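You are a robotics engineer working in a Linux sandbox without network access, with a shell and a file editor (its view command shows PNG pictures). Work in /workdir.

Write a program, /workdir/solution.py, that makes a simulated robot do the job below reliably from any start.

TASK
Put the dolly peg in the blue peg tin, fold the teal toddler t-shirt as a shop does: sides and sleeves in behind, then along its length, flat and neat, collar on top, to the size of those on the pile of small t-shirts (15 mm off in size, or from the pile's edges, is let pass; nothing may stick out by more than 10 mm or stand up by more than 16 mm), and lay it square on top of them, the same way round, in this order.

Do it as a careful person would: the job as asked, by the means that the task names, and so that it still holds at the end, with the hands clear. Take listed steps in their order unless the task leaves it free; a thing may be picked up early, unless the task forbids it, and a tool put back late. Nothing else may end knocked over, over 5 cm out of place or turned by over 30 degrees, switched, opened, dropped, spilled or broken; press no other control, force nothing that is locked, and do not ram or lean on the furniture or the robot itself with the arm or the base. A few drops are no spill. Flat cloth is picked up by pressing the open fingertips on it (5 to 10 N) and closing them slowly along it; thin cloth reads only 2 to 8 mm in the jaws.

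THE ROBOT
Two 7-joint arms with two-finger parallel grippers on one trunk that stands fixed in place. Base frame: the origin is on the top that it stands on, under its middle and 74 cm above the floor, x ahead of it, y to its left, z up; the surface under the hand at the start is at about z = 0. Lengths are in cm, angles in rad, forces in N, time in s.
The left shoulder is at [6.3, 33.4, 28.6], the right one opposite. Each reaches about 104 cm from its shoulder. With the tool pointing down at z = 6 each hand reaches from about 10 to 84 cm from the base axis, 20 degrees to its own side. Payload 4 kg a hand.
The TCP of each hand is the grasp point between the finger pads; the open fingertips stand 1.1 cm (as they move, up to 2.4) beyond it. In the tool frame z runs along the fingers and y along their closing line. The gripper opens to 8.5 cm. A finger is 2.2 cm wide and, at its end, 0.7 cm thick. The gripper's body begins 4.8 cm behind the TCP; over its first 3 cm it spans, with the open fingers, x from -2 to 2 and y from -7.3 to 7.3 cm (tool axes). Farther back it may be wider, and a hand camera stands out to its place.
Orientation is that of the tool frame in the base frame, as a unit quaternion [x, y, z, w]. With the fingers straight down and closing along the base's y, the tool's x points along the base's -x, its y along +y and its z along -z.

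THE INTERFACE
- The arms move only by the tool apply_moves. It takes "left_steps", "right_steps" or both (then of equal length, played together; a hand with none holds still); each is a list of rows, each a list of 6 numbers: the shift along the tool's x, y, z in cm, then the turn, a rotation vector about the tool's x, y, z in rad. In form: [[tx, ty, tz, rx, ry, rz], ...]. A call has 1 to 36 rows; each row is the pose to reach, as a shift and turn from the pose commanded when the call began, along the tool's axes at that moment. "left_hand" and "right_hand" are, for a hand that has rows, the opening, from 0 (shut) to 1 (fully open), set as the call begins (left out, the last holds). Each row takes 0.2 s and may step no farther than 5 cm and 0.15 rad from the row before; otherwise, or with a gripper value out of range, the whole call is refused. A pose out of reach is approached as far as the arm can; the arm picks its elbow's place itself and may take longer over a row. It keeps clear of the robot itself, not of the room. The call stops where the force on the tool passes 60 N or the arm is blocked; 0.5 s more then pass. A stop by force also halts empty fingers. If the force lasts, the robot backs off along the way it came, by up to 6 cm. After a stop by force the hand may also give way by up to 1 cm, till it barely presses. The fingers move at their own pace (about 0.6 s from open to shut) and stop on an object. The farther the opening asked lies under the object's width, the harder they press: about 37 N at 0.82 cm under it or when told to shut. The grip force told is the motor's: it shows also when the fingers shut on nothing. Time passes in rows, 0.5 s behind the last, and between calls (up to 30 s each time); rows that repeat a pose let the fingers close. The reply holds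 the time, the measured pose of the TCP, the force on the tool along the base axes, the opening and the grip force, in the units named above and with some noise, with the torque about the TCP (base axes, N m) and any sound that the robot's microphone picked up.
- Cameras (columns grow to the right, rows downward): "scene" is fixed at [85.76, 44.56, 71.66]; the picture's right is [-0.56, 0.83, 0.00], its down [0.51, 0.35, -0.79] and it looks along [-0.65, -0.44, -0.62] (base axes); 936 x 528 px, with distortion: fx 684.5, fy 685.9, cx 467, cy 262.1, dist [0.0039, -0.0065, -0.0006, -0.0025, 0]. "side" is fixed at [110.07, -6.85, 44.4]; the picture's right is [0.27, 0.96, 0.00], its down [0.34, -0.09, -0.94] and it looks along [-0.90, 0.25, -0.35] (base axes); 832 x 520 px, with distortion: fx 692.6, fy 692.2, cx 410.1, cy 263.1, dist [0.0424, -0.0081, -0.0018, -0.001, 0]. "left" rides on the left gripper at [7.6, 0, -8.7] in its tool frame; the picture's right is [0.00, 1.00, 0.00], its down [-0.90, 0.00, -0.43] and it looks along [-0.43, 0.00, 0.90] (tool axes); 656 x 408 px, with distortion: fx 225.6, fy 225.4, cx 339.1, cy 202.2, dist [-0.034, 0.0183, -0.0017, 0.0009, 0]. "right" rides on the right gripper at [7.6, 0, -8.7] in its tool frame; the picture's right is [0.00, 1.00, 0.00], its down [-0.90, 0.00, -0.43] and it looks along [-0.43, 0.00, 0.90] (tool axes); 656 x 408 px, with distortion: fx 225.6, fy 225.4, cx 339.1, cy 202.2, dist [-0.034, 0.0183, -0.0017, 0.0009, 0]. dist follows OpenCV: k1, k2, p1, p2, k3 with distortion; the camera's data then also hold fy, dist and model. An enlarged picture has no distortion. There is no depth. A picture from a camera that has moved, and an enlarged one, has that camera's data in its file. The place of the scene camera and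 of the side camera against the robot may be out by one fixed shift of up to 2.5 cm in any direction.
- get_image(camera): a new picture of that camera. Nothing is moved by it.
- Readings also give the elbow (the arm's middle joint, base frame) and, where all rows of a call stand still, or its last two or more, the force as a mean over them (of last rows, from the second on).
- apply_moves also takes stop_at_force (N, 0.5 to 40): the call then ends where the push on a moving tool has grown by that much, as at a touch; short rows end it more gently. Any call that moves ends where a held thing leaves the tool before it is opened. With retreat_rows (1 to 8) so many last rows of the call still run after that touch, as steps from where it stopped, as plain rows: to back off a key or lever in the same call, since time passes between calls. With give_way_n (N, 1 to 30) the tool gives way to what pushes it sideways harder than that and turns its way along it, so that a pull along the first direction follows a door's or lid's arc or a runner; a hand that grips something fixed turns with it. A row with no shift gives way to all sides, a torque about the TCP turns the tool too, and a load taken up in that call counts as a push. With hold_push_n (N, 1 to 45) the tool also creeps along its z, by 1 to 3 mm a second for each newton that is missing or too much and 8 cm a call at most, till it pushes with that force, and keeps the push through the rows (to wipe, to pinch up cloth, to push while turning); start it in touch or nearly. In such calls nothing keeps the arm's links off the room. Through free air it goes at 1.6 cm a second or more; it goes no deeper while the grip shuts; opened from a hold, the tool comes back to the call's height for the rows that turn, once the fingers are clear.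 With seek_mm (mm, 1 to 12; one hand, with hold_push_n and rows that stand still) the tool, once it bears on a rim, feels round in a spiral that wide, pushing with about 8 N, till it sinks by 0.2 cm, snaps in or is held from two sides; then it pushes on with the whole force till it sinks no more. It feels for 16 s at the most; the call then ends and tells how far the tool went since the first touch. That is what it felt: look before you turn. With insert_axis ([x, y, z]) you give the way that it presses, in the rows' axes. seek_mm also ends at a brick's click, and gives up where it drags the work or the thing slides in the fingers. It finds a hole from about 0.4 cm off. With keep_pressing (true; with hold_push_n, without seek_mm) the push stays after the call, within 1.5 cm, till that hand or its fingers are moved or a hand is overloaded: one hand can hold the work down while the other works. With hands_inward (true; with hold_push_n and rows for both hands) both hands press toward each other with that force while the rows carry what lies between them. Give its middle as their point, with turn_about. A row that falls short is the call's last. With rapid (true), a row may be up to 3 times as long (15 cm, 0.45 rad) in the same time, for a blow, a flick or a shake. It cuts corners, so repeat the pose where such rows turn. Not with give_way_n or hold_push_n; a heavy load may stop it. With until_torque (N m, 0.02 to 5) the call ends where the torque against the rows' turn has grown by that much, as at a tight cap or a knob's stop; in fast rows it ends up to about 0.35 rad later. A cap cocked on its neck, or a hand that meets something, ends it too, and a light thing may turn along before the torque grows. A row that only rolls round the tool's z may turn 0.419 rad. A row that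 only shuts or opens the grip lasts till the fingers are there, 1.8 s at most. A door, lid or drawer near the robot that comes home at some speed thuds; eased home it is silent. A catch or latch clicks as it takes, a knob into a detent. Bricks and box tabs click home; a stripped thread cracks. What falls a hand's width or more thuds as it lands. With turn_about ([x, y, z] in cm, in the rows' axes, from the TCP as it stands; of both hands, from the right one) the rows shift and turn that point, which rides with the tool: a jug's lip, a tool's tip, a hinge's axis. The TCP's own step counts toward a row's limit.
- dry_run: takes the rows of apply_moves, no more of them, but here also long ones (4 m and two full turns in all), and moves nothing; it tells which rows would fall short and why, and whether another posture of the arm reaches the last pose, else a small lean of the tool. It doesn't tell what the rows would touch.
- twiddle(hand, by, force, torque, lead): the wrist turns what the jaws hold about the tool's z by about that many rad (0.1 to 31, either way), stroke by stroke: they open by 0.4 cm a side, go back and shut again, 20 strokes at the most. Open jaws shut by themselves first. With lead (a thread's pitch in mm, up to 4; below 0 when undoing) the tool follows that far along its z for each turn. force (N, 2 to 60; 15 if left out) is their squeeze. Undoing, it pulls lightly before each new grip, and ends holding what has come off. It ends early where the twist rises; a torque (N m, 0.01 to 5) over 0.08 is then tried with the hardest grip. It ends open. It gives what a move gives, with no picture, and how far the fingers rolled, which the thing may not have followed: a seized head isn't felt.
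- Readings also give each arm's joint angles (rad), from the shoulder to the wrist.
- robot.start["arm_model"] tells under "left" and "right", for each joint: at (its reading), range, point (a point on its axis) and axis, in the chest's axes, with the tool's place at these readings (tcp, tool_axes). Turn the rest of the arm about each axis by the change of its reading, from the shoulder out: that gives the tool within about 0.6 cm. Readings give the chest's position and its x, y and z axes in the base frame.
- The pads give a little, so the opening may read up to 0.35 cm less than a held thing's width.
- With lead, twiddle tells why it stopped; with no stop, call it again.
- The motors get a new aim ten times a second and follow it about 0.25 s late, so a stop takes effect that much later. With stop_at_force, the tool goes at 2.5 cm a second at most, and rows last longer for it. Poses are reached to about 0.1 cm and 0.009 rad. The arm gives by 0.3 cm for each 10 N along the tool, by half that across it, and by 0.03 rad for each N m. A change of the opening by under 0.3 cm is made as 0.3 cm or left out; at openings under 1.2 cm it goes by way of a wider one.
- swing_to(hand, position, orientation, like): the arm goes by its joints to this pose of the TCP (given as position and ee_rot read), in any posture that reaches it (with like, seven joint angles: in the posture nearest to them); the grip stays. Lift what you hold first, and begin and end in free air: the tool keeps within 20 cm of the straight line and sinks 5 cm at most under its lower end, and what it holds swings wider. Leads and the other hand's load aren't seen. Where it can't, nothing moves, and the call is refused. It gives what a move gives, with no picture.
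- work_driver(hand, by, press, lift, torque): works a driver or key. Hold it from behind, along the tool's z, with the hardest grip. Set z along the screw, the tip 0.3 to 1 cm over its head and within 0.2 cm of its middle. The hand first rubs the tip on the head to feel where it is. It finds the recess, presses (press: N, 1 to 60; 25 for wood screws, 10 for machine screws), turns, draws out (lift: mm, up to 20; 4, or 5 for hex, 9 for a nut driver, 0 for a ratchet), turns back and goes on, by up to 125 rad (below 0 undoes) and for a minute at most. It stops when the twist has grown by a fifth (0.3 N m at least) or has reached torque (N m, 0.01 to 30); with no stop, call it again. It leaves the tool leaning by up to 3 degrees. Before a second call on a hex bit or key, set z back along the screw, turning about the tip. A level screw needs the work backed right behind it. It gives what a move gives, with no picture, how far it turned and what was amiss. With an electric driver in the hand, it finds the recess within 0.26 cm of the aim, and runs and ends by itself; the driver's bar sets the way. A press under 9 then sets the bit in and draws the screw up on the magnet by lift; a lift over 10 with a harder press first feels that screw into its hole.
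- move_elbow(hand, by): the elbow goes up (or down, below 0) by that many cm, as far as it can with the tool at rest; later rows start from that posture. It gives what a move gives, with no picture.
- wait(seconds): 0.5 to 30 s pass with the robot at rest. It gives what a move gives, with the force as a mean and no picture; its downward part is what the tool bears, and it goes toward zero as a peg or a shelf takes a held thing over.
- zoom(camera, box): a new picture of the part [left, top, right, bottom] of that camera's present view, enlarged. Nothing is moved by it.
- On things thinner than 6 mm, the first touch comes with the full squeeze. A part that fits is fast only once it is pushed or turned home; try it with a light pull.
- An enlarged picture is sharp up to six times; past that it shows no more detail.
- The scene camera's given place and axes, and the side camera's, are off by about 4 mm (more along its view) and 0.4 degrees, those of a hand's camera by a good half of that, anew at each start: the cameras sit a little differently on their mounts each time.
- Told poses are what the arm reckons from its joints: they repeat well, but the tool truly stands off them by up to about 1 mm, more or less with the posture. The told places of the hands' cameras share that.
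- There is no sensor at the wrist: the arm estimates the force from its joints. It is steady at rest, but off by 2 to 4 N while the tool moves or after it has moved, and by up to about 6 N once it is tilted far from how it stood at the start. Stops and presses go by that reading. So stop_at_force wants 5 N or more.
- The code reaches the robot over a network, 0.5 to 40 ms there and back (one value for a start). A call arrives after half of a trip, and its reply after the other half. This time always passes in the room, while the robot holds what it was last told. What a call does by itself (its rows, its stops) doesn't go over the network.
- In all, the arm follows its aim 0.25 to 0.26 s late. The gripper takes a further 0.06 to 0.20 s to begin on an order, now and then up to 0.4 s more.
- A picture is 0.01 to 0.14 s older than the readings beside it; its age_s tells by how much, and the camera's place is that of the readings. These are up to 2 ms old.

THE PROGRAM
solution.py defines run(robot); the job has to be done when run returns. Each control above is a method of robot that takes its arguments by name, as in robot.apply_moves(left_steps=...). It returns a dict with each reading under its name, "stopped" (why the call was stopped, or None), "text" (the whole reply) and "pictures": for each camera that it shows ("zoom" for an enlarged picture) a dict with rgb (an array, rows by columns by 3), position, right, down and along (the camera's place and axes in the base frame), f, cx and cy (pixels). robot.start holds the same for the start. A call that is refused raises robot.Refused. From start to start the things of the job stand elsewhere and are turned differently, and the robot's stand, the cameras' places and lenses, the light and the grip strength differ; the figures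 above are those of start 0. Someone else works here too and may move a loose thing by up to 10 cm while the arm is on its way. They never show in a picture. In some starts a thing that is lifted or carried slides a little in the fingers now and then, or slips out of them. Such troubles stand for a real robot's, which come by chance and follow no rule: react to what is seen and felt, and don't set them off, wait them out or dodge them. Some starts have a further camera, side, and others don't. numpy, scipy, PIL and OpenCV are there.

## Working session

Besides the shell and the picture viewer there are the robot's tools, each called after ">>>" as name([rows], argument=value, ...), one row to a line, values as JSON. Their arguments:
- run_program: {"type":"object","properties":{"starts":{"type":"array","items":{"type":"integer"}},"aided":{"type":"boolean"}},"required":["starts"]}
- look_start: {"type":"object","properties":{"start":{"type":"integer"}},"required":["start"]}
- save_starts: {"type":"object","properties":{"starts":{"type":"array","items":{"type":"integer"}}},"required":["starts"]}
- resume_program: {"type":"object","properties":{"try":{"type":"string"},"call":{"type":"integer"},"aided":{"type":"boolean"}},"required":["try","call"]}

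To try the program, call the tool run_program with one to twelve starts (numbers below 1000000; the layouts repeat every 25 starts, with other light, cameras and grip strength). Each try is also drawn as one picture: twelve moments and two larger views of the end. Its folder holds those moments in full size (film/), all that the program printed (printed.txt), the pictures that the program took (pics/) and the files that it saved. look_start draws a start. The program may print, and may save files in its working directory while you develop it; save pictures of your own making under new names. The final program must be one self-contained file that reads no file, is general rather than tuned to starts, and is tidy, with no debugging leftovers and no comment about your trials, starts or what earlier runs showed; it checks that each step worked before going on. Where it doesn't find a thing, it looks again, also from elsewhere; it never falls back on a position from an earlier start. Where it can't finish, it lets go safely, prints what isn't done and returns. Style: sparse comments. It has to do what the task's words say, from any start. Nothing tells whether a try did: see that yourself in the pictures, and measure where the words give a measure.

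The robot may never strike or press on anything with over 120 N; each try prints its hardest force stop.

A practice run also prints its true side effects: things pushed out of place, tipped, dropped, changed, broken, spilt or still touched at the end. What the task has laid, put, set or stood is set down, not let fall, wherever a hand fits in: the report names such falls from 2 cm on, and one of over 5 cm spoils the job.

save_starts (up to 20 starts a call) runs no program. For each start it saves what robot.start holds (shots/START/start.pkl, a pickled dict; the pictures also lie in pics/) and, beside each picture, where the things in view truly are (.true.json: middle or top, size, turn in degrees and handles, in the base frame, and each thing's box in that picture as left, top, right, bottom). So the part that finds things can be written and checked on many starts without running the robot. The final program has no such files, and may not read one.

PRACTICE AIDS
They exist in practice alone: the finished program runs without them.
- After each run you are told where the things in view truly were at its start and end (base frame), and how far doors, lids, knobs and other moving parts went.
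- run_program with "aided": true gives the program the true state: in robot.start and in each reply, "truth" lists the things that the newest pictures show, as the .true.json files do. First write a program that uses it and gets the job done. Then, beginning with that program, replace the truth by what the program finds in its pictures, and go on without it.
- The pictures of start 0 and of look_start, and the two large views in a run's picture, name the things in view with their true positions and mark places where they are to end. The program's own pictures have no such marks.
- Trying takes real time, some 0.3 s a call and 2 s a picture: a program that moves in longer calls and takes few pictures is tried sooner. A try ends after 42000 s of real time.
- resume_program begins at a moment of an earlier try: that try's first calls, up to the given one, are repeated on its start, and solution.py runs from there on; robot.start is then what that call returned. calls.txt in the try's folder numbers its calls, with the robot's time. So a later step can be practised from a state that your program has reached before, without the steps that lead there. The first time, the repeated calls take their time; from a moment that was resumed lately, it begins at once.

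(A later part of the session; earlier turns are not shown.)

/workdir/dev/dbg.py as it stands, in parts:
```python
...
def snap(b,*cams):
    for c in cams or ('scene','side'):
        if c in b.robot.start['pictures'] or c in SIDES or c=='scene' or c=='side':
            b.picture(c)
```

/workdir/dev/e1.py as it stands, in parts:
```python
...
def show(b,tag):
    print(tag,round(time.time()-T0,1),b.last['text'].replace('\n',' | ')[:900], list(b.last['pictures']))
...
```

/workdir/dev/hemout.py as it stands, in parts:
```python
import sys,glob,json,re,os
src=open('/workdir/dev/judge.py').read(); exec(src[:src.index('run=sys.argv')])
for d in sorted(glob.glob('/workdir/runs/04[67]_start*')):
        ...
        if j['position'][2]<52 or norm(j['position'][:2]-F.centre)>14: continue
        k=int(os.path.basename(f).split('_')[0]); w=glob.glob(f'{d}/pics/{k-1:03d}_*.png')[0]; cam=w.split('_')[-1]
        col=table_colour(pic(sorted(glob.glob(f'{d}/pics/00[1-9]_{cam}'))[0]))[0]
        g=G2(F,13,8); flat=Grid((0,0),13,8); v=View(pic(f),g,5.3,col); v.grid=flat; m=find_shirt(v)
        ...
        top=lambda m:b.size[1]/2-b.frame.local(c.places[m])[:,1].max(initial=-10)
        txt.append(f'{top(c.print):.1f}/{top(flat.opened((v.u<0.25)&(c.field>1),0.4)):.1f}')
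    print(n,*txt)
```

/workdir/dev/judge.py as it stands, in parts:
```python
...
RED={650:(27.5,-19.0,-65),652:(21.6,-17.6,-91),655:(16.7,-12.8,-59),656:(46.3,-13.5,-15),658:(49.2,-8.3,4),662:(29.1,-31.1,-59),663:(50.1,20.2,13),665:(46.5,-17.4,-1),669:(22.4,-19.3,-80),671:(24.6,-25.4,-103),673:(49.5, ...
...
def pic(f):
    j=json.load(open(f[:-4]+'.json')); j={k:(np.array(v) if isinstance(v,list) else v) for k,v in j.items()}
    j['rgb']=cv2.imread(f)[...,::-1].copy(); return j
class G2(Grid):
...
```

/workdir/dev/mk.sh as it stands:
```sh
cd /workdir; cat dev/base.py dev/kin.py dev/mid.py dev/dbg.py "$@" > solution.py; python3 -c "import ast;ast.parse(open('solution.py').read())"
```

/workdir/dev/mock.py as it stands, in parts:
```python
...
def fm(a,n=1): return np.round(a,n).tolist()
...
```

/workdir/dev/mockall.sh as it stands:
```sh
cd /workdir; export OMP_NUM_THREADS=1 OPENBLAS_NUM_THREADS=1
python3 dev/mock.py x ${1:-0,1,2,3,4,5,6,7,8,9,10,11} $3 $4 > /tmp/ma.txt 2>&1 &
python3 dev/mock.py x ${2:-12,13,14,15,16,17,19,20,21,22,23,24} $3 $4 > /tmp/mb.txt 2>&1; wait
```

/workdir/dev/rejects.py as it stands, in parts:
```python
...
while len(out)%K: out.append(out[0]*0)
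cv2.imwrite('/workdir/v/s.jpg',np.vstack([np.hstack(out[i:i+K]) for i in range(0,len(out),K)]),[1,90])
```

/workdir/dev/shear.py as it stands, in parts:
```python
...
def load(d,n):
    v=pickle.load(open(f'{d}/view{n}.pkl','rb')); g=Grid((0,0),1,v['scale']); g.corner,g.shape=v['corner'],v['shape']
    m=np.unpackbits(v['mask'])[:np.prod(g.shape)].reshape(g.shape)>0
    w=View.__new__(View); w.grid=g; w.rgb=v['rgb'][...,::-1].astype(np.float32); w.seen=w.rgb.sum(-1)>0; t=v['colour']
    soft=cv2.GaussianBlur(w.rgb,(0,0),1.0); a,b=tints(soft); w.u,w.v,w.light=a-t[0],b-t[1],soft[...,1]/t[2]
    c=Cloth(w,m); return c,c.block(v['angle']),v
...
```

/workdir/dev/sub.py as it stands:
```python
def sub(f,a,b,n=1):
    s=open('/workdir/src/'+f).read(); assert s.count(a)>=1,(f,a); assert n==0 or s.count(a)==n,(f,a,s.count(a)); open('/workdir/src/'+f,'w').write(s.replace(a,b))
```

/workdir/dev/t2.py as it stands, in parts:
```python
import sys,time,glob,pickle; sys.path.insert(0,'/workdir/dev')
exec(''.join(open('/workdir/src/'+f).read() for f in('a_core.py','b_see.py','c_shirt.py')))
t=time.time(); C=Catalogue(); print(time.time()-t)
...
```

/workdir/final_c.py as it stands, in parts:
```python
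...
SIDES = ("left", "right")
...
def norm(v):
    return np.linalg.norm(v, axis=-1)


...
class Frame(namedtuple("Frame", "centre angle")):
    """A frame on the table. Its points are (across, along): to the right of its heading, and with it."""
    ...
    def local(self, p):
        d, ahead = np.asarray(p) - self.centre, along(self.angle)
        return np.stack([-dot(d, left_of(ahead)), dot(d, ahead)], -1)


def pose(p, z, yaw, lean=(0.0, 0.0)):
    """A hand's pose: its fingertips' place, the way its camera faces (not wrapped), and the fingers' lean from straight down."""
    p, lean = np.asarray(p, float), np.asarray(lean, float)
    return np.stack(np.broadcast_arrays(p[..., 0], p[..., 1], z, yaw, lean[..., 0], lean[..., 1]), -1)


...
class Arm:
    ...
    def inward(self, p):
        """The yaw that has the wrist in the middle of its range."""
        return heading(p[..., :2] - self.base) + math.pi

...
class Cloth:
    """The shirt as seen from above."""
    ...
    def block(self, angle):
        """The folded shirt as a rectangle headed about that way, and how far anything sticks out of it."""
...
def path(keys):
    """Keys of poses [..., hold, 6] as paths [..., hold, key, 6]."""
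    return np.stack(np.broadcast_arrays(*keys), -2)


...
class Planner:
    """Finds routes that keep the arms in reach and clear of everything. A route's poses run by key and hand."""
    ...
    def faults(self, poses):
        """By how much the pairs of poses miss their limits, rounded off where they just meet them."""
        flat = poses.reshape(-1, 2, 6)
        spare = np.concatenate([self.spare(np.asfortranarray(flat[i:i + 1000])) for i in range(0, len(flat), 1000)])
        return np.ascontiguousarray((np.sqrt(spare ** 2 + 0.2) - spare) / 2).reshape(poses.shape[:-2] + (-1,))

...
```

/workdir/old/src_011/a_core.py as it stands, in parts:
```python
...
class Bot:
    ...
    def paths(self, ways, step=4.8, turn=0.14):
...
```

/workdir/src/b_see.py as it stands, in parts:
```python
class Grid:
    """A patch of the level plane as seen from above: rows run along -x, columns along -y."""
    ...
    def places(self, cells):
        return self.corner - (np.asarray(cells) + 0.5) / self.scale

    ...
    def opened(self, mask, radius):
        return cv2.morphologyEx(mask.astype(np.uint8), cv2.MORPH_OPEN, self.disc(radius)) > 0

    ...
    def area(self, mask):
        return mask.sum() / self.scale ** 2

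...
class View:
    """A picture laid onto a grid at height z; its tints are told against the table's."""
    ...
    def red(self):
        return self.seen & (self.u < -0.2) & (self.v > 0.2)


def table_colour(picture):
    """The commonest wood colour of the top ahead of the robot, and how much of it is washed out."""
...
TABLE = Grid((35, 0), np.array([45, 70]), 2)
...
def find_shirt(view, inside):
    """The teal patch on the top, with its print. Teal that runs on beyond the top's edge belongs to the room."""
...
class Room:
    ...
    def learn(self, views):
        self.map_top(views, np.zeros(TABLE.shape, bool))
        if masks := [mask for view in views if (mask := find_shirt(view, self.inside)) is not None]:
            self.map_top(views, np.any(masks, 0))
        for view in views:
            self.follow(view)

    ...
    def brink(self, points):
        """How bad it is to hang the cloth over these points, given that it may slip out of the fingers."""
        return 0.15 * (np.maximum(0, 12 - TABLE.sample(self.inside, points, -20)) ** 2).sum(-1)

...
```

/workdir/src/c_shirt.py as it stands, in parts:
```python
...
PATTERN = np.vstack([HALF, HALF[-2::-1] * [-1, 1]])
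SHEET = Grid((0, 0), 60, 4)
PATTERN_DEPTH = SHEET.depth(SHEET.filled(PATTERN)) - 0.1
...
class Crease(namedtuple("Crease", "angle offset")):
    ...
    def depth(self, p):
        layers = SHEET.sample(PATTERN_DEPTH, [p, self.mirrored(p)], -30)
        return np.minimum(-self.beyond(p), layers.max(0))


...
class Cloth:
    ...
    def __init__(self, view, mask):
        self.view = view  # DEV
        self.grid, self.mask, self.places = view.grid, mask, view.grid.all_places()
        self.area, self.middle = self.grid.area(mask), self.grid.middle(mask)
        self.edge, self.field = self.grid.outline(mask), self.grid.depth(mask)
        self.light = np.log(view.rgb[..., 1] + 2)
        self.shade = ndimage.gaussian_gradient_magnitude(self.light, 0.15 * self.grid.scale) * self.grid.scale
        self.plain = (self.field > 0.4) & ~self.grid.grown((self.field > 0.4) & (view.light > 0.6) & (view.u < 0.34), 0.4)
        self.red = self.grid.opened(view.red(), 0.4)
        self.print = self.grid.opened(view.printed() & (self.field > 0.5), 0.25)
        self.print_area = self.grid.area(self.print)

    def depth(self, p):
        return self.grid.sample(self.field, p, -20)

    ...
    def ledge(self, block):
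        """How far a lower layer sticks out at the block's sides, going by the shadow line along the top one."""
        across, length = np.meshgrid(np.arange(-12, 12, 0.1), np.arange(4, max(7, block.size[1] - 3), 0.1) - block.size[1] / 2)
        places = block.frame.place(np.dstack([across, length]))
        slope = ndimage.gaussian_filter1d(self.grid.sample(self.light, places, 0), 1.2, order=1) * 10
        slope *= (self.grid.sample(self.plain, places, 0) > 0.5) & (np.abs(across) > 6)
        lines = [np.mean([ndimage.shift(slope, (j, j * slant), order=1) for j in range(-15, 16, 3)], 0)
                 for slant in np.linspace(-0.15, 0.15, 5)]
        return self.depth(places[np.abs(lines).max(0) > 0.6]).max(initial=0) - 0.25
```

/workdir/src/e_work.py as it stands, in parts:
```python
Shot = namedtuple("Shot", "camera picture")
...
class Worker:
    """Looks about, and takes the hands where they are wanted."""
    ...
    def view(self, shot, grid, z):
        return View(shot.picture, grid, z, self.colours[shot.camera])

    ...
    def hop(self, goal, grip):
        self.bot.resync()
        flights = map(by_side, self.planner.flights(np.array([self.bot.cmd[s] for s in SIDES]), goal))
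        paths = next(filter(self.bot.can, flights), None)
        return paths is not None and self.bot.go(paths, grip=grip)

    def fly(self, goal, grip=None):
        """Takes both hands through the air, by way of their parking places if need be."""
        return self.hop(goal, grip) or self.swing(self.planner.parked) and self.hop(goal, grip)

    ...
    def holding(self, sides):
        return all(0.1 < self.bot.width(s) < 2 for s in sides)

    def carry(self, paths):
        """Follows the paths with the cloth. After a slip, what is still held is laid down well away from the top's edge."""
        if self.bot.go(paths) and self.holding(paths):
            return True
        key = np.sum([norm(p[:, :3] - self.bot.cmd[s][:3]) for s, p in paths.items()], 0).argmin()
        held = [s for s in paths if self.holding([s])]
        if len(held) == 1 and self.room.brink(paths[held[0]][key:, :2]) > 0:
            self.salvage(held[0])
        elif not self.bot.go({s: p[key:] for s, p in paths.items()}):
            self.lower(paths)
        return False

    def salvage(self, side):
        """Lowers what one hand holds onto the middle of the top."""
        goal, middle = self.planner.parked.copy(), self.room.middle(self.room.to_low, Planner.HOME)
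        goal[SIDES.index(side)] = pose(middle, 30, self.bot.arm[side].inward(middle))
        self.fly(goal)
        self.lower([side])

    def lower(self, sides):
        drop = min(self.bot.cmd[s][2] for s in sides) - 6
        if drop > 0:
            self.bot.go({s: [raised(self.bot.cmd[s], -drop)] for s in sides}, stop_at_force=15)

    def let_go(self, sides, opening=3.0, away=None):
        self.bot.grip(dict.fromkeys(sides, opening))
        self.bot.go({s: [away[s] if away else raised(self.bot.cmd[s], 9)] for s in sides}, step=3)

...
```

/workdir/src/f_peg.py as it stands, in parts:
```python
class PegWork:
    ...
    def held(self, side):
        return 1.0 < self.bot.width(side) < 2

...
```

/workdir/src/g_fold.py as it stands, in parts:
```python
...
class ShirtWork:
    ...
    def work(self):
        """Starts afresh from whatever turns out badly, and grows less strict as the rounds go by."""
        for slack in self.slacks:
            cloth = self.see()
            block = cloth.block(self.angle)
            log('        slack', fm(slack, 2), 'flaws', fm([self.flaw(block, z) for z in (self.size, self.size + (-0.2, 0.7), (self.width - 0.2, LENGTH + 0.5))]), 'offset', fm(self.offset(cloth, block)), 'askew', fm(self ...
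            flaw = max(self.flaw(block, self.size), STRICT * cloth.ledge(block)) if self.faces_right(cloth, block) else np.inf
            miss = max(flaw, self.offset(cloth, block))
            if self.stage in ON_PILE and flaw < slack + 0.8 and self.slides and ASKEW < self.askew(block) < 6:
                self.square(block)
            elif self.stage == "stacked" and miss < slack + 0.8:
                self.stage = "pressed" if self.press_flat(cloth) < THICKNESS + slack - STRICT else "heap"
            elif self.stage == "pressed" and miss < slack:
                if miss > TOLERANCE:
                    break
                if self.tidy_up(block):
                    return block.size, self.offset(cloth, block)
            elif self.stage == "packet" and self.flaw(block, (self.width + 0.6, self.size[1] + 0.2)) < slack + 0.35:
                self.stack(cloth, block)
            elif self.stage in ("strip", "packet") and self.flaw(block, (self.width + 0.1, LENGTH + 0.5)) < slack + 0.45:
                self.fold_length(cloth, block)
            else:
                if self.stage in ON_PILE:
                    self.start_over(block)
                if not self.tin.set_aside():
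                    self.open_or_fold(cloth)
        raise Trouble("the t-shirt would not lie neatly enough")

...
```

```bash
cd /workdir && cat dev/judge.py; cat dev/mock.py | head -150
```

```text
import sys,glob,json,re,os
exec(open('/workdir/final_b.py').read())
RED={650:(27.5,-19.0,-65),652:(21.6,-17.6,-91),655:(16.7,-12.8,-59),656:(46.3,-13.5,-15),658:(49.2,-8.3,4),662:(29.1,-31.1,-59),663:(50.1,20.2,13),665:(46.5,-17.4,-1),669:(22.4,-19.3,-80),671:(24.6,-25.4,-103),673:(49.5,-14.0,2),674:(28.3,-29.4,-61)}
if os.path.exists('/workdir/dev/red.json'): RED.update({int(k):v for k,v in json.load(open('/workdir/dev/red.json')).items()})
def pic(f):
    j=json.load(open(f[:-4]+'.json')); j={k:(np.array(v) if isinstance(v,list) else v) for k,v in j.items()}
    j['rgb']=cv2.imread(f)[...,::-1].copy(); return j
class G2(Grid):
    def __init__(s,frame,half,scale): Grid.__init__(s,(0,0),half,scale); s.frame=frame
    def all_places(s):
        p=Grid.all_places(s); return s.frame.place(np.stack([-p[...,1],p[...,0]],-1))
run=sys.argv[1]; tops=[]; maps=[]
for d in sorted(glob.glob(f'/workdir/runs/{run}_start*')):
    n=int(d.split('start')[1]); x,y,a=RED[n]; F=Frame(np.array([x,y]),math.radians(a+90))
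    zs=sorted(glob.glob(d+'/pics/*_zoom.png'),key=lambda f:int(os.path.basename(f).split('_')[0]))
    P=[pic(f) for f in zs[-16:]]
    g=G2(F,14,12); flat=Grid((0,0),14,12)
    v=View(P[-1],g,5.3,(0,0,1)); rgb=v.rgb; rim=np.ones(g.shape,bool); rim[12:-12,12:-12]=False
    u_,v_=tints(rgb); wood=rim&v.seen&(v_<-0.1)
    col=(np.median(u_[wood]),np.median(v_[wood]),np.median(rgb[wood,1])); v=View(P[-1],g,5.3,col); v.grid=flat
    m=find_shirt(v)
    if m is None: print(n,'no shirt in last zoom'); continue
    c=Cloth(v,m); b=c.block(0.0); e=Frame(np.zeros(2),0.).local(c.edge); half=np.array([18,19.9])/2
    over=[-e[:,0].min()-half[0],e[:,0].max()-half[0],-e[:,1].min()-half[1],e[:,1].max()-half[1]]
    cor=Frame(np.zeros(2),0.).local(b.frame.place(rectangle(b.size)))-rectangle(2*half)
    im=np.clip(rgb,0,255).astype(np.uint8)[...,::-1].copy()
    cv2.polylines(im,[np.round(flat.cells(Frame(np.zeros(2),0.).place(rectangle(2*half)))[:,::-1]).astype(np.int32)],True,(0,255,255),1)
    cv2.putText(im,str(n),(3,16),0,.6,(255,255,255),2); tops.append(im)
    h=None
    for i in range(len(P)-3,-1,-1):
        q=np.array([p['position'] for p in P[i:i+3]]); dd=norm(q[1:]-q[0])
        if np.all(np.abs(dd-8)<1):
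            gg=G2(F,14,10); t=relief(P[i:i+3],gg,np.arange(-2,2,0.1)); h=relief(P[i:i+3],gg,4.3+np.arange(-1.5,7,0.1))-(np.nanmedian(t) if np.isfinite(t).any() else 0); break
    s=''
    if h is not None:
        mm=cv2.resize((c.field>0.5).astype(np.uint8),h.shape[::-1])>0; o=ndimage.grey_opening(np.where(mm,np.nan_to_num(h),0),footprint=Grid((0,0),14,10).disc(0.4))
        s=f'top {o.max():.1f} median {np.median(o[o>0]):.1f} stands up {o.max()-np.median(o[o>0]):.1f}'
        hm=cv2.applyColorMap(np.clip((np.nan_to_num(h)-4.1)/4*255,0,255).astype(np.uint8),cv2.COLORMAP_JET); hm[~mm]=0; maps.append(cv2.resize(hm,im.shape[:2]))
    else: maps.append(im*0)
    print(n,'size',b.size.round(1),'turn %.1f'%math.degrees(b.frame.angle),'corners off max %.1f'%np.abs(cor).max(),'ragged %.1f widest %.1f ledge %.1f'%(b.ragged,b.widest,c.ledge(b)),'overhang L/R/foot/collar',np.round(over,1),s)
for name,ims in (('s',tops),('h',maps)):
    while len(ims)%4: ims.append(ims[0]*0)
    cv2.imwrite(f'/workdir/v/{name}.jpg',np.vstack([np.hstack(ims[i:i+4]) for i in range(0,len(ims),4)]),[1,92])
import sys,os,pickle,time; sys.path.insert(0,'/workdir'); sys.path.insert(0,'/workdir/dev')
import numpy as np,cv2,math,glob
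from scipy.spatial.transform import Rotation as Rot
exec(''.join(open(f).read() for f in sorted(glob.glob('/workdir/src/[a-y]_*.py'))))
ROOMS=pickle.load(open('/workdir/dev/rooms.pkl','rb'))
def log(*a):
    if 'reach' in a[0] or 'slide' in a[0] or ' tin' in a[0] or 'berth' in a[0]: print(*a)
def show(*a): pass
def tru(b): return {}
def fm(a,n=1): return np.round(a,n).tolist()
def keep(*a): pass
def relief(p,grid,levels):
    if levels[0]<0: return np.zeros(grid.shape)
    h=np.full(grid.shape,6.0); M=relief.M; M.nrel=getattr(M,'nrel',0)+1
    if M.nrel==1: h[np.abs(M.pile.local(grid.all_places())[...,0])>6]=7.5
    return h
TEAL=(115,170,175)
KINDS=[f'arm{i}' for i in range(5,19)]+[f'body{i}' for i in range(7,19)]+[f'own{i}' for i in range(10,19)]+[f'room{i}' for i in range(10,19)]+['near','far','wrist','out','elbow','twist','lean']
def kind(j): return 'cross' if j==0 else 'LR'[(j-1)//51]+':'+KINDS[(j-1)%51]
def layers(frame,crease):
    p=dense(PATTERN,0.5); b=crease.beyond(p)[:,None]; n=along(crease.angle); on=p-b*n
    out=[]
    for m,q in ((b[:,0]<0,p),(b[:,0]>0,crease.mirrored(p))):
        if m.any():
            k=int(np.argmax(m&~np.roll(m,1))); out.append(frame.place(np.roll(q,-k,0)[np.roll(m,-k)]))
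    return out
class Mock:
    class Refused(Exception): pass
    def __init__(s,n):
        s.start=pickle.load(open(f'/workdir/shots/{n}/start.pkl','rb')); s.room=ROOMS[n]; T=s.room['truth']
        s.st=dict(s.start); s.st['text']=''; s.st['stopped']=None; s.ncall=0; s.worst=0; s.worker=None
        F=lambda t,a=0:Frame(xy(T[t]['centre']),math.radians(T[t]['yaw']+a))
        s.tin,s.pile,s.peg=F('blue peg tin'),F('folded red t-shirt',90),F('dolly peg'); s.cloth=[s.room['heap']]; s.cz=0.5; s.print=None; s.pegz=1; s.q={}
        s.pegheld=None; s.tinheld=None; s.tinpath=[]
        if "notin" in sys.argv: s.tin=Frame(np.array([200.,0]),0)
    def rep(s,**k): s.ncall+=1; return dict(s.st,**k)
    def setp(s,h,p,r,q7=None):
        s.st[h+'_position']=[float(v) for v in p]; s.st[h+'_ee_rot']=list(r.as_quat())
        if q7 is not None: s.st[h+'_joint angles']=[0]*6+[q7]
        b=s.worker.bot; keep=b.last; b.last=s.st; q=b.measured(h); b.last=keep
        s.st[h+'_joint angles']=[0]*6+[SIGN[h]*float(b.arm[h].twist(q))]; s.q[h]=q; s.st[h+'_elbow']=b.arm[h].joints(q)[0].tolist()
    def swing_to(s,hand,position,orientation,like):
        if s.st['time']>25: print('   SWING',hand,np.round(position))
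        s.setp(hand,np.array(position),Rot.from_quat(orientation),like[6]); s.st['time']+=6; return s.rep()
    def apply_moves(s,**k):
        hs=[h for h in SIDES if h+'_steps' in k]; n=len(k[hs[0]+'_steps']); assert 1<=n<=36 and all(len(k[h+'_steps'])==n for h in hs)
        assert all(h in hs for h in SIDES if h+'_hand' in k)
        base={h:(np.array(s.st[h+'_position']),Rot.from_quat(s.st[h+'_ee_rot'])) for h in hs}
        for h in hs:
            if h+'_hand' in k:
                w=k[h+'_hand']*8.5; s.st[h+'_width']=max(.3,w)
                if w>1 and s.tinheld and s.tinheld[0]==h: s.tinheld=None; print('   tin at',s.tin.centre.round(1),round(s.tin.angle,2))
                if w==0 and 1.7<s.q[h][2]<2.4 and norm(s.q[h][:2]-s.tin.centre)<9:
                    g=Frame(s.q[h][:2],s.q[h][3]); s.tinheld=(h,g.local(s.tin.centre),s.tin.angle-g.angle); print('   tin gripped at',s.tin.local(g.centre).round(1))
                if abs(w-0.9)<.01: s.st[h+'_width']=1.3; s.pegheld=h; print('   peg off',(s.peg.local(s.q[h][:2])).round(2))
                elif s.pegheld==h: s.pegheld=None; s.peg=Frame(s.q[h][:2],s.q[h][3]); print('   peg in tin at',s.tin.local(s.peg.centre).round(1),round(wrap(s.peg.angle-s.tin.angle),2))
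        P=[]
        for i in range(n):
            for h in hs:
                r=np.array(k[h+'_steps'][i]); prev=np.array(k[h+'_steps'][i-1]) if i else np.zeros(6)
                a=(Rot.from_rotvec(prev[3:]).inv()*Rot.from_rotvec(r[3:])).magnitude()
                assert np.linalg.norm(r[:3]-prev[:3])<=5 and a<=.15,(prev,r,a)
                s.setp(h,base[h][0]+base[h][1].apply(r[:3]),base[h][1]*Rot.from_rotvec(r[3:]))
            P.append([s.q[h] for h in SIDES])
            if s.tinheld:
                h,c,a=s.tinheld; g=Frame(s.q[h][:2],s.q[h][3]); s.peg=s.tin=Frame(g.place(c),g.angle+a); s.tinpath.append((s.tin,s.q[h][2]))
        f=s.worker.planner.faults(np.array(P))
        if f.max()>3 and s.st['time']>0 and not s.tinheld and not (s.worker.room.tin and min(norm(q[:2]-s.tin.centre) for q in P[-1])<9):
            i,j=np.unravel_index(f.argmax(),f.shape); print('   FAULT',round(f.max(),1),kind(j),np.round(P[i],1).tolist())
        s.st['time']=round(s.st['time']+.2*n+.5,2); return s.rep()
    def move_elbow(s,hand,by): return s.rep()
    def dry_run(s,**k): return s.rep(text='every row is in reach')
    def cam(s,h):
        p,r=np.array(s.st[h+'_position']),Rot.from_quat(s.st[h+'_ee_rot'])
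        return dict(position=p+r.apply([7.6,0,-8.7]),right=r.apply([0,1,0]),down=r.apply(unit([-.9,0,-.43])),along=r.apply(unit([-.43,0,.9])),f=225.6,cx=339.1,cy=202.2)
    def polys(s):
        yield s.room['top'],0,(200,158,104)
        for o in s.room['others']: yield o,1,(40,40,40)
        yield s.tin.place(rectangle((8,15))),3.2,(60,85,150)
        yield s.pile.place([(-8.6,-9.5),(8.6,-9.5),(8.6,7.5),(4.8,9.5),(-4.8,9.5),(-8.6,7.5)]),3.2,(190,90,80)
        if not s.pegheld:
            if norm(s.peg.centre-s.tin.centre)>4: yield s.peg.place(rectangle((2.6,10.2))),1,(140,110,73)
            yield s.peg.place(rectangle((1.4,9))),1,(235,190,125); yield s.peg.place([(-.17,-4.5),(.17,-4.5),(.17,1),(-.17,1)]),1,(90,70,46)
        for c in s.cloth: yield c,s.cz,TEAL
        if s.print is not None: yield s.print,s.cz,(240,240,235)
    def draw(s,pic):
        im=np.zeros((408,656,3),np.uint8); im[:]=(150,75,40)
        for poly,z,col in s.polys():
            poly=dense(np.asarray(poly),1.0); uv=project(pic,np.c_[poly,np.full(len(poly),z)+(s.worker.room.ground(poly) if z==.5 else 0)]); uv=uv[np.isfinite(uv).all(1)]
            if len(uv)>2: cv2.fillPoly(im,[np.clip(uv*8,-3e4,3e4).astype(np.int32)],col,cv2.LINE_AA,3)
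        pic['rgb']=im; return pic
    def get_image(s,camera): return s.rep(pictures={camera:s.draw(s.cam(camera))})
    def zoom(s,camera,box):
        p=s.cam(camera); k=min(656/(box[2]-box[0]),408/(box[3]-box[1]))
        p.update(f=p['f']*k,cx=328+(p['cx']-(box[0]+box[2])/2)*k,cy=204+(p['cy']-(box[1]+box[3])/2)*k)
        return s.rep(pictures={'zoom':s.draw(p)})
def trial(n,seed=0,peg=True):
    M=Mock(n); relief.M=M; rng=np.random.default_rng(seed); W=Worker(M); M.worker=W; ims=[]; t0=time.time()
    for h in SIDES: M.q[h]=W.bot.cmd[h]
    handle=W.handle; got={}
    def h2(routes,*a):
        r=handle(routes,*a); got['r']=r[0]; return r
    W.handle=h2; pat=W.pat
    def p2(*a):
        ok=pat(*a)
        if not ok: print('  pat: NO ROUTE')
        return ok
    W.pat=p2; slide=W.slide
    def s2(a,e,*k):
        n=M.ncall; slide(a,e,*k); M.cloth=[M.cloth[0]+(e-a).mean((0,1))*.55]
    W.slide=s2
    class SW(ShirtWork):
        hung=0
        def moves(self,stage,keys,frames,middle,costs=0.0):
            self.planner.tried.clear(); r=super().moves(stage,keys,frames,middle,costs)
            if not r and stage!='packet':
                print(f'  {stage}: NO ROUTE'); self.fails=getattr(self,'fails',0)+1
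                for f,p in sorted(self.planner.tried,key=lambda t:t[0].max())[:2]:
                    i,j=np.unravel_index(f.argmax(),f.shape); print('      best',round(float(f.max()),1),kind(j),'key',i,'of',len(p),np.round(p[i],1).tolist())
                if self.fails>4: raise Trouble('stuck')
            for m in r:
                i=int(np.argmin(np.abs(np.ravel(frames.angle)-m.frame.angle)))
                got[id(m)]=(middle,'' if np.ndim(costs)==0 else f'(ground {self.parts[1][i]-self.parts[2][i]-self.parts[3][i]:.0f} own {self.parts[2][i]:.0f} later {self.parts[3][i]:.0f})',m.cost-(costs[i] if np.ndim(costs) else 0))
            return r
        def make(self,moves,*a):
            ok=super().make(moves,*a); r=got['r']; t=time.time()-got.get('t',t0); 
            if not ok: return ok
            got['t']=time.time(); stage=r.stage; middle,parts,own=got[id(r)]
            f=Frame(r.frame.centre-r.frame.way(middle),self.angle); M.print=None; M.cz=.5; w=self.width/2
            print(f'  {stage:7s} {own:5.1f} {parts} at {f.centre.round()} {math.degrees(f.angle):4.0f} hands {r.hands} pinch lean {norm(r.poses[1,r.hands,4:]).round(2)} max {norm(r.poses[:,r.hands,4:]).max(0).round(2)} end {norm(r.poses[-2,r.hands,4:]).round(2)} {t:.1f}s')
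            if stage=='kite': print('      brink',TABLE.sample(self.room.inside,r.poses[2:,r.hands[0],:2],-20).min().round(1))
            if stage=='kite': M.cloth=[f.place([(0,1),(8,-24),(7,-35),(0,-44),(-7,-35),(-9,-22)])]
            if stage in('hung','cuffs'):
                self.hung+=1
                if stage=='hung':
                    k=rng.choice([-1,1]); a,b=CUFF*(k,1),HEM*(-k,1); nrm=unit(left_of(b-a))*rng.choice([-1,1]); cr=Crease(heading(nrm),a@nrm)
                    g=Frame(0,f.angle+math.pi/2-heading(nrm)); M.cloth=layers(Frame(f.centre-g.way((a+b)/2),g.angle),cr)
                else: M.cloth=layers(Frame(f.place([0,-9.7]),f.angle),Crease(math.pi/2,9.7))
            if stage=='open':
                M.cloth=[f.place(PATTERN)]
                if rng.random()<.5: M.print=f.place(rectangle((10,7))+(0,4))
            if stage=='side':
                M.cloth=layers(f,side_crease(-np.sign(middle[0]),w))
            if stage=='strip': M.cloth=[f.place(np.clip(PATTERN,(-w,-99),(w,99)))]
            if stage=='packet' and tuple(middle)==(0,0):
                w,L=self.size*(.5,1); g=Frame(f.place([0,L/2-19.8]),f.angle); M.cloth=[g.place(np.clip(PATTERN,(-w,19.8-L),(w,99)))]; M.cz=1; M.print=g.place(rectangle((10,7))+(0,4))
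            elif stage=='packet':
                g=Frame(f.place([0,38.3/2-19.8]),f.angle); M.cloth=[g.place(np.clip(PATTERN,(-w,19.8-self.length-1.7),(w,99)))]; M.cz=1
            if stage=='stacked':
                w,L=self.size*(.5,1); g=Frame(f.place([0,L/2-19.8]),f.angle); M.cloth=[g.place(np.clip(PATTERN,(-w,19.8-L),(w,99)))]; M.cz=5.3; M.print=g.place(rectangle((10,7))+(0,4)); M.cloth=[M.cloth[0]+(1,-1)]
```

```bash
cd /workdir && cat > dev/hemout2.py <<'E'
import sys,glob,json,re,os
src=open('/workdir/dev/judge.py').read(); exec(src[:src.index('run=sys.argv')])
tiles=[]
for d in sorted(glob.glob('/workdir/runs/04[567]_start*')):
    n=int(d[-3:]); x,y,a=RED[n]; F=Frame(np.array([x,y]),math.radians(a+90)); txt=[]; last=None
    if n in (691,717): continue
    for f in sorted(glob.glob(d+'/pics/*_zoom.png'),key=lambda f:int(os.path.basename(f).split('_')[0])):
        j=json.load(open(f[:-4]+'.json'))
        if j['position'][2]<52 or norm(j['position'][:2]-F.centre)>14: continue
        k=int(os.path.basename(f).split('_')[0]); w=glob.glob(f'{d}/pics/{k-1:03d}_*.png')[0]; cam=w.split('_')[-1]
        col=table_colour(pic(sorted(glob.glob(f'{d}/pics/00[1-9]_{cam}'))[0]))[0]
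        g=G2(F,13,8); flat=Grid((0,0),13,8); v=View(pic(f),g,5.3,col); v.grid=flat; m=find_shirt(v)
        if m is None or not 260<flat.area(m)<420 or v.red().sum()>4000: continue
        c=Cloth(v,m); b=c.block(0.0)
        top=lambda m:b.size[1]/2-b.frame.local(c.places[m])[:,1].max(initial=-10)
        txt.append(f'{top(c.print):.1f}/{top(flat.opened((v.u<0.25)&(c.field>1),0.4)):.1f}')
        last=(v,c,txt[-1])
    print(n,*txt)
    if last:
        v,c,t=last
        im=np.clip(v.rgb*1.3,0,255).astype(np.uint8); im=cv2.resize(im,None,fx=1.25,fy=1.25)
        pm=cv2.resize(c.print.astype(np.uint8),im.shape[1::-1],interpolation=0)
        cv2.drawContours(im,cv2.findContours(pm,0,1)[0],-1,(255,0,255),1)
        cv2.putText(im,f'{n} {t}',(4,14),0,0.5,(0,0,0),2); tiles.append(im)
while len(tiles)%7: tiles.append(tiles[0]*0)
cv2.imwrite('/workdir/v/s.jpg',np.vstack([np.hstack(tiles[i:i+7]) for i in range(0,len(tiles),7)])[...,::-1],[1,92])
E
timeout 500 python3 dev/hemout2.py
```

```text
650
652
655
656
658
662
663
665
669
671
673
674
676 10.4/10.6 10.5/10.7 10.9/11.2 10.9/11.2
678 9.9/10.1 10.0/10.3 10.1/10.3 10.1/10.3
679 9.9/10.1 10.1/10.3 10.3/10.6 9.5/9.8 9.6/9.9 9.9/10.2 10.0/10.3
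682 9.9/10.2 9.6/9.9 9.9/10.1 9.9/10.1
684 9.7/10.0 9.8/10.1 10.2/10.4
685 9.1/9.4 9.8/10.0 10.1/10.3 9.2/9.4 9.7/9.8 9.7/9.9 9.7/9.9
686 9.2/9.4 9.2/9.5 9.9/10.1 10.4/10.6 8.8/9.9 9.1/9.3 9.5/9.7 9.2/9.5 9.6/10.0 10.1/10.3 9.7/10.0 10.2/10.4 9.1/9.4 9.0/9.3 9.8/10.0 9.8/10.0
689 10.3/10.5 10.5/10.7 10.5/10.7
692 9.5/9.8 9.7/10.0 9.8/10.0 9.7/10.0 10.0/10.3 10.0/10.2 10.0/10.1 10.1/10.3 9.2/9.4 9.8/10.0 9.9/10.0
693 10.0/10.3 10.7/10.9 9.3/9.4 9.9/10.0
695 9.2/9.6 9.6/9.9 10.1/10.2 10.1/10.2
700 9.3/9.6 9.7/9.9 9.7/9.9
705 11.0/11.3 11.3/11.5 11.4/11.5 9.4/9.6 9.3/9.6 10.0/10.3 8.6/8.9 9.3/9.5 9.7/9.8 9.7/9.9
706 9.3/10.8 10.1/11.2 9.9/11.0 10.2/11.2 10.2/11.3
708 9.0/9.3 9.9/10.1 9.9/10.1
711 9.0/9.3 8.7/9.0 9.7/10.0 9.6/9.8
714 11.2/11.4 11.7/11.9 11.7/11.9
716 9.5/9.7 9.9/10.0 10.1/10.4 10.1/10.3
719 10.3/10.4 10.3/10.5 10.4/10.7 10.3/10.5 10.5/10.7 10.4/10.6 10.5/10.7 10.4/10.6 10.5/10.7 10.4/10.6 10.5/10.7
721 8.3/8.6 9.5/9.7 9.5/9.9
722 9.7/9.9 9.7/10.0 9.8/10.1 9.8/10.0 9.9/10.1 9.9/10.2
723 9.2/9.4 9.8/10.0 10.3/10.6 10.3/10.6
```

View /workdir/v/s.jpg

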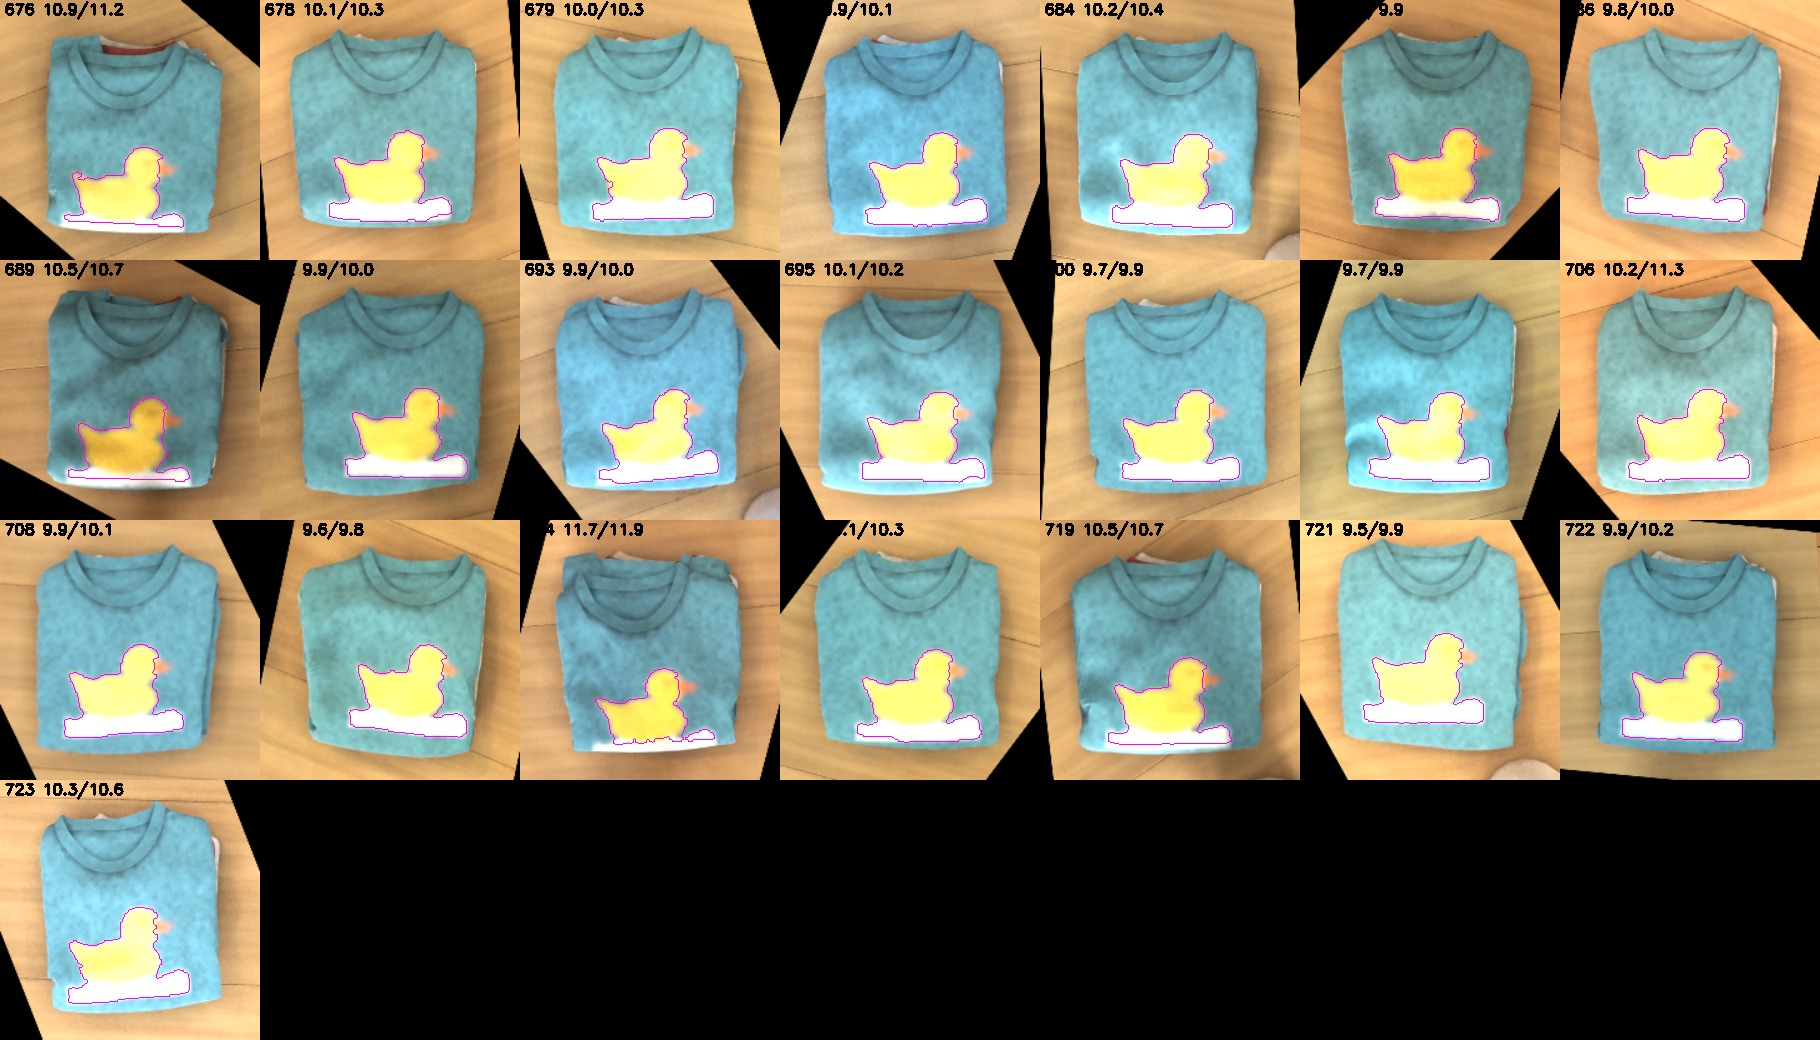

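```bash
cd /workdir && cat > /tmp/e.py <<'E'
exec(open('dev/sub.py').read())
sub('c_shirt.py','''        self.print_area = self.grid.area(self.print)
''','''        self.print_area = self.grid.area(self.print)
        self.marked = self.print | self.grid.opened((view.u < 0.25) & (self.field > 1), 0.4)
''')
sub('c_shirt.py','''        return self.depth(places[np.abs(lines).max(0) > 0.6]).max(initial=0) - 0.25
''','''        return self.depth(places[np.abs(lines).max(0) > 0.6]).max(initial=0) - 0.25

    def sticks_out(self, block):
        """How far the lower layers show at the sides, or beyond the collar, which lies a known way from the print."""
        collar = block.frame.local(self.places[self.marked])[:, 1].max(initial=-block.size[1]) + PRINT_TO_COLLAR
        return max(self.ledge(block), block.size[1] / 2 - collar)
''')
sub('c_shirt.py','''SHEET = Grid(''','''PRINT_TO_COLLAR = 9.8
SHEET = Grid(''')
sub('g_fold.py','STRICT * cloth.ledge(block)','STRICT * cloth.sticks_out(block)')
sub('e_work.py','''        if len(held) == 1 and self.room.brink(paths[held[0]][key:, :2]) > 0:
            self.salvage(held[0])
''','''        if len(held) == 1 and self.room.brink(paths[held[0]][key:, :2]) > 0 and self.bring_in(held[0]):
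            self.lower(held)
''')
sub('e_work.py','''    def salvage(self, side):
        """Lowers what one hand holds onto the middle of the top."""
        goal, middle = self.planner.parked.copy(), self.room.middle(self.room.to_low, Planner.HOME)
        goal[SIDES.index(side)] = pose(middle, 30, self.bot.arm[side].inward(middle))
        self.fly(goal)
        self.lower([side])
''','''    def bring_in(self, side):
        """Takes what one hand holds over the middle of the top, as high as the arm allows."""
        goal, middle = self.planner.parked.copy(), self.room.middle(self.room.to_low, Planner.HOME)
        for z in (42, 34, 26, 16):
            goal[SIDES.index(side)] = pose(middle, z, self.bot.arm[side].inward(middle))
            if self.planner.faults(goal).max() < 1 and self.hop(goal, None):
                return True
        return False
''')
E
python3 /tmp/e.py; cat src/z_dbg.py src/mk.sh; cat dev/final.py; sed -n 150,200p dev/mock.py; cat runs/047_start717/calls.txt | cut -c1-150 | sed -n 60,130p; ls runs/047_start717/pics | head -20
```

```text
import time,os,re,pickle
T0=time.time()
def dev_model():
    return pickle.load(open('/workdir/shots/0/start.pkl','rb'))
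def log(*a):
    with open('log.txt','a') as f: print(*a,file=f)
def startno():
    m=re.search(r'start(\d+)',os.getcwd()); return int(m.group(1)) if m else -1
def tru(b):
    return {t['name']:t for t in b.last.get('truth') or []}
def tee(b):
    return tru(b).get('teal toddler t-shirt')
def show(b,tag):
    L=b.last; t=tee(b)
    s=f"[{time.time()-T0:5.0f}r {L['time']:5.1f}s] {tag} {'STOP ' if L['stopped'] else ''}"
    for h in SIDES:
        s+=f" | {h[0]} {[round(v,1) for v in L[h+'_position']]} w{L[h+'_width']} g{L[h+'_gripper_force']} F{L[h+'_ft_force']}"
    if t: s+=f"\n        tee {t['own_corners']} neck {t['neck']} top {t['top_z']} open {t['lies_open']}".replace(', ',',')
    extra=[l for l in L['text'].split('\n') if not re.match(r'(time|left_|right_|chest|left joints|right joints)',l)]
    extra=[l[:200] for l in extra if 'as much as was asked' not in l]
    if extra: s+='\n        '+' / '.join(extra)
    log(s)
def snap(b,*cams):
    for c in cams or ('scene','side'):
        try: b.picture(c)
        except b.robot.Refused: pass
def keep(name,obj):
    pickle.dump(obj,open(name+'.pkl','wb'))
cd /workdir/src; cat [a-y]_*.py z_dbg.py "$@" > ../solution.py; python3 -c "import ast;ast.parse(open('../solution.py').read())"
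import glob,re,ast
s=''.join(open(f).read() for f in sorted(glob.glob('/workdir/src/[a-y]_*.py')))
def rep(a,b):
    global s
    assert s.count(a)==1,a
    s=s.replace(a,b)
rep('''        start = robot.start if "arm_model" in robot.start else dev_model()  # DEV
        self.arm = {s: Arm(xy(start["arm_model"][s]["point"][0]) + xy(start["chest position"])) for s in SIDES}
''','''        model, chest = robot.start["arm_model"], robot.start["chest position"]
        self.arm = {s: Arm(xy(model[s]["point"][0]) + xy(chest)) for s in SIDES}
''')
rep('''        self.verdict = self.robot.dry_run(**{name: steps[:36] for name, steps in rows.items()})["text"]  # DEV
        return "fall short" not in self.verdict
''','''        return "fall short" not in self.robot.dry_run(**{name: steps[:36] for name, steps in rows.items()})["text"]
''')
s=''.join(l for l in s.splitlines(True) if not l.rstrip().endswith('# DEV'))
ast.parse(s)
assert not re.search(r'\b(log|fm|tru|show|keep|tee|dev_model)\(',s.replace('np.log(','')) and 'truth' not in s and 'DEV' not in s
open('/workdir/solution.py','w').write(s)
print(len(s.splitlines()),'lines; longest',max(map(len,s.splitlines())))
                w,L=self.size*(.5,1); g=Frame(f.place([0,L/2-19.8]),f.angle); M.cloth=[g.place(np.clip(PATTERN,(-w,19.8-L),(w,99)))]; M.cz=5.3; M.print=g.place(rectangle((10,7))+(0,4)); M.cloth=[M.cloth[0]+(1,-1)]
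            im=np.zeros(TABLE.shape+(3,),np.uint8)
            for poly,z,col in M.polys(): im[TABLE.filled(poly)]=col[::-1]
            im[self.room.to_posts<0]=255
            for h,col in zip(r.hands,[[(0,255,255),(255,0,255)][h] for h in r.hands]):
                cv2.polylines(im,[TABLE.cells(r.poses[:,h,:2])[:,::-1].astype(np.int32)],False,col,1)
            im=im[10:,40:240].copy(); cv2.putText(im,f'{n} {stage} {r.cost:.0f}',(2,14),0,.5,(255,255,255),1); ims.append(im)
            if len(ims)>13: raise Trouble('too many')
            return ok
    try:
        shots=W.survey()
        if peg: PegWork(W).run(shots)
        else: M.peg=M.tin; W.locate('tin',find_tin)
        T=TinWork(PegWork(W)); mv=T.move
        def mv2(r):
            M.tinpath=[]; mv(r); im=np.zeros(TABLE.shape+(3,),np.uint8)
            for poly,z,col in M.polys(): im[TABLE.filled(poly)]=col[::-1]
            im[W.room.to_posts<0]=255
            for f,z in M.tinpath[::3]: cv2.polylines(im,[TABLE.cells(f.place(rectangle((8,15))))[:,::-1].astype(np.int32)],True,(0,0,255) if z>3.5 else (0,255,255),1)
            im=im[10:,20:220].copy(); cv2.putText(im,f'{n} tin',(2,14),0,.5,(255,255,255),1); ims.append(im)
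        T.move=mv2
        if 'tinonly' in sys.argv:
            t=time.time(); T.set_aside(); print('   cpu',time.time()-t); M.cloth=[M.pile.place(rectangle((18,20)))]; M.cz=6; T.put_back()
        else: SW(W,T,shots).run()
        res='done'
    except Trouble as e: res=f'TROUBLE {e}'
    print(n,res,'calls',M.ncall,'sim',round(M.st['time']),'cpu',round(time.time()-t0),flush=True)
    return ims
if __name__=='__main__':
    L=[int(a) for a in sys.argv[2].split(',')] if len(sys.argv)>2 and sys.argv[2]!='all' else list(ROOMS)
    for n in L:
        print('layout',n); ims=trial(n,n,'nopeg' not in sys.argv); ims=(ims+[np.zeros((170,200,3),np.uint8)]*10)[:10]
        cv2.imwrite(f'/workdir/v/m{n}.png',np.hstack(ims))
60 104.4 s get_image
61 104.5 s dry_run
62 108.8 s apply_moves
63 108.8 s get_image
64 108.8 s zoom
65 109.0 s dry_run
66 115.3 s apply_moves
67 115.3 s get_image
68 115.3 s zoom
69 118.8 s dry_run
70 122.5 s apply_moves
71 122.5 s dry_run
72 123.5 s apply_moves
73 124.6 s apply_moves
74 130.1 s apply_moves
75 137.8 s apply_moves
76 141.5 s apply_moves
77 142.6 s apply_moves
78 143.7 s apply_moves
79 143.8 s dry_run
80 148.7 s apply_moves
81 148.8 s get_image
82 148.8 s zoom
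83 157.7 s dry_run
84 161.9 s apply_moves
85 166.8 s apply_moves
86 166.8 s dry_run
87 167.8 s apply_moves
88 168.9 s apply_moves
89 174.4 s apply_moves
90 182.3 s apply_moves
91 184.7 s apply_moves
92 186.5 s apply_moves
93 187.4 s apply_moves
94 187.6 s dry_run
95 191.7 s apply_moves
96 194.0 s apply_moves
97 194.0 s get_image
98 194.1 s zoom
99 198.5 s dry_run
100 204.2 s apply_moves
101 204.2 s dry_run
102 205.1 s apply_moves
103 206.2 s apply_moves
104 211.8 s apply_moves
105 219.6 s apply_moves
106 223.3 s apply_moves
107 224.4 s apply_moves
108 225.3 s apply_moves
109 225.5 s dry_run
110 230.4 s apply_moves
111 230.4 s get_image
112 230.5 s zoom
113 238.4 s dry_run
114 242.7 s apply_moves
115 245.3 s apply_moves
116 245.4 s dry_run
117 246.4 s apply_moves
118 247.6 s apply_moves
119 253.1 s apply_moves
120 254.2 s apply_moves
121 262.7 s apply_moves
122 264.4 s apply_moves
123 266.3 s apply_moves
124 267.5 s apply_moves
125 267.7 s dry_run
126 272.7 s apply_moves
127 272.8 s get_image
128 272.9 s dry_run
129 278.8 s apply_moves
130 278.8 s get_image
000_left.json
000_left.png
000_right.json
000_right.png
000_scene.json
000_scene.png
000_side.json
000_side.png
005_left.json
005_left.png
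006_right.json
006_right.png
009_left.json
009_left.png
013_left.json
013_left.png
014_zoom.json
014_zoom.png
018_right.json
018_right.png
```

```bash
cd /workdir && cat > src/x7.txt <<'E'

def run(robot):
    import json
    def pic(f):
        j=json.load(open(f[:-4]+'.json')); j={k:(np.array(v) if isinstance(v,list) else v) for k,v in j.items()}
        j['rgb']=cv2.imread(f)[...,::-1].copy(); return j
    W=Worker(robot); b=W.bot
    print(robot.start['stopped'], robot.start['text'][:900])
    P=[pic('/workdir/runs/047_start717/pics/'+f) for f in ('009_left.png','006_right.png','005_left.png')]
    W.colours={'left':table_colour(P[2])[0],'right':table_colour(P[1])[0]}
    W.room.learn([W.view(Shot(s,p),TABLE,1.5) for s,p in zip(('left','right','left'),P)])
    snap(b,'scene')
    held=[s for s in SIDES if W.holding([s])]
    print(held,[fm(b.cmd[s]) for s in SIDES], W.room.middle(W.room.to_low,Planner.HOME))
    if len(held)==1:
        print(W.bring_in(held[0])); show(b,'in'); snap(b,'scene')
        W.lower(held); show(b,'low'); W.let_go(SIDES); show(b,'go'); snap(b,'scene')
E
sh src/mk.sh x7.txt; (timeout 900 sh dev/mockall.sh 2,16,11 8,23,14 >/dev/null 2>&1 &)
```

```text
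(no output)
```

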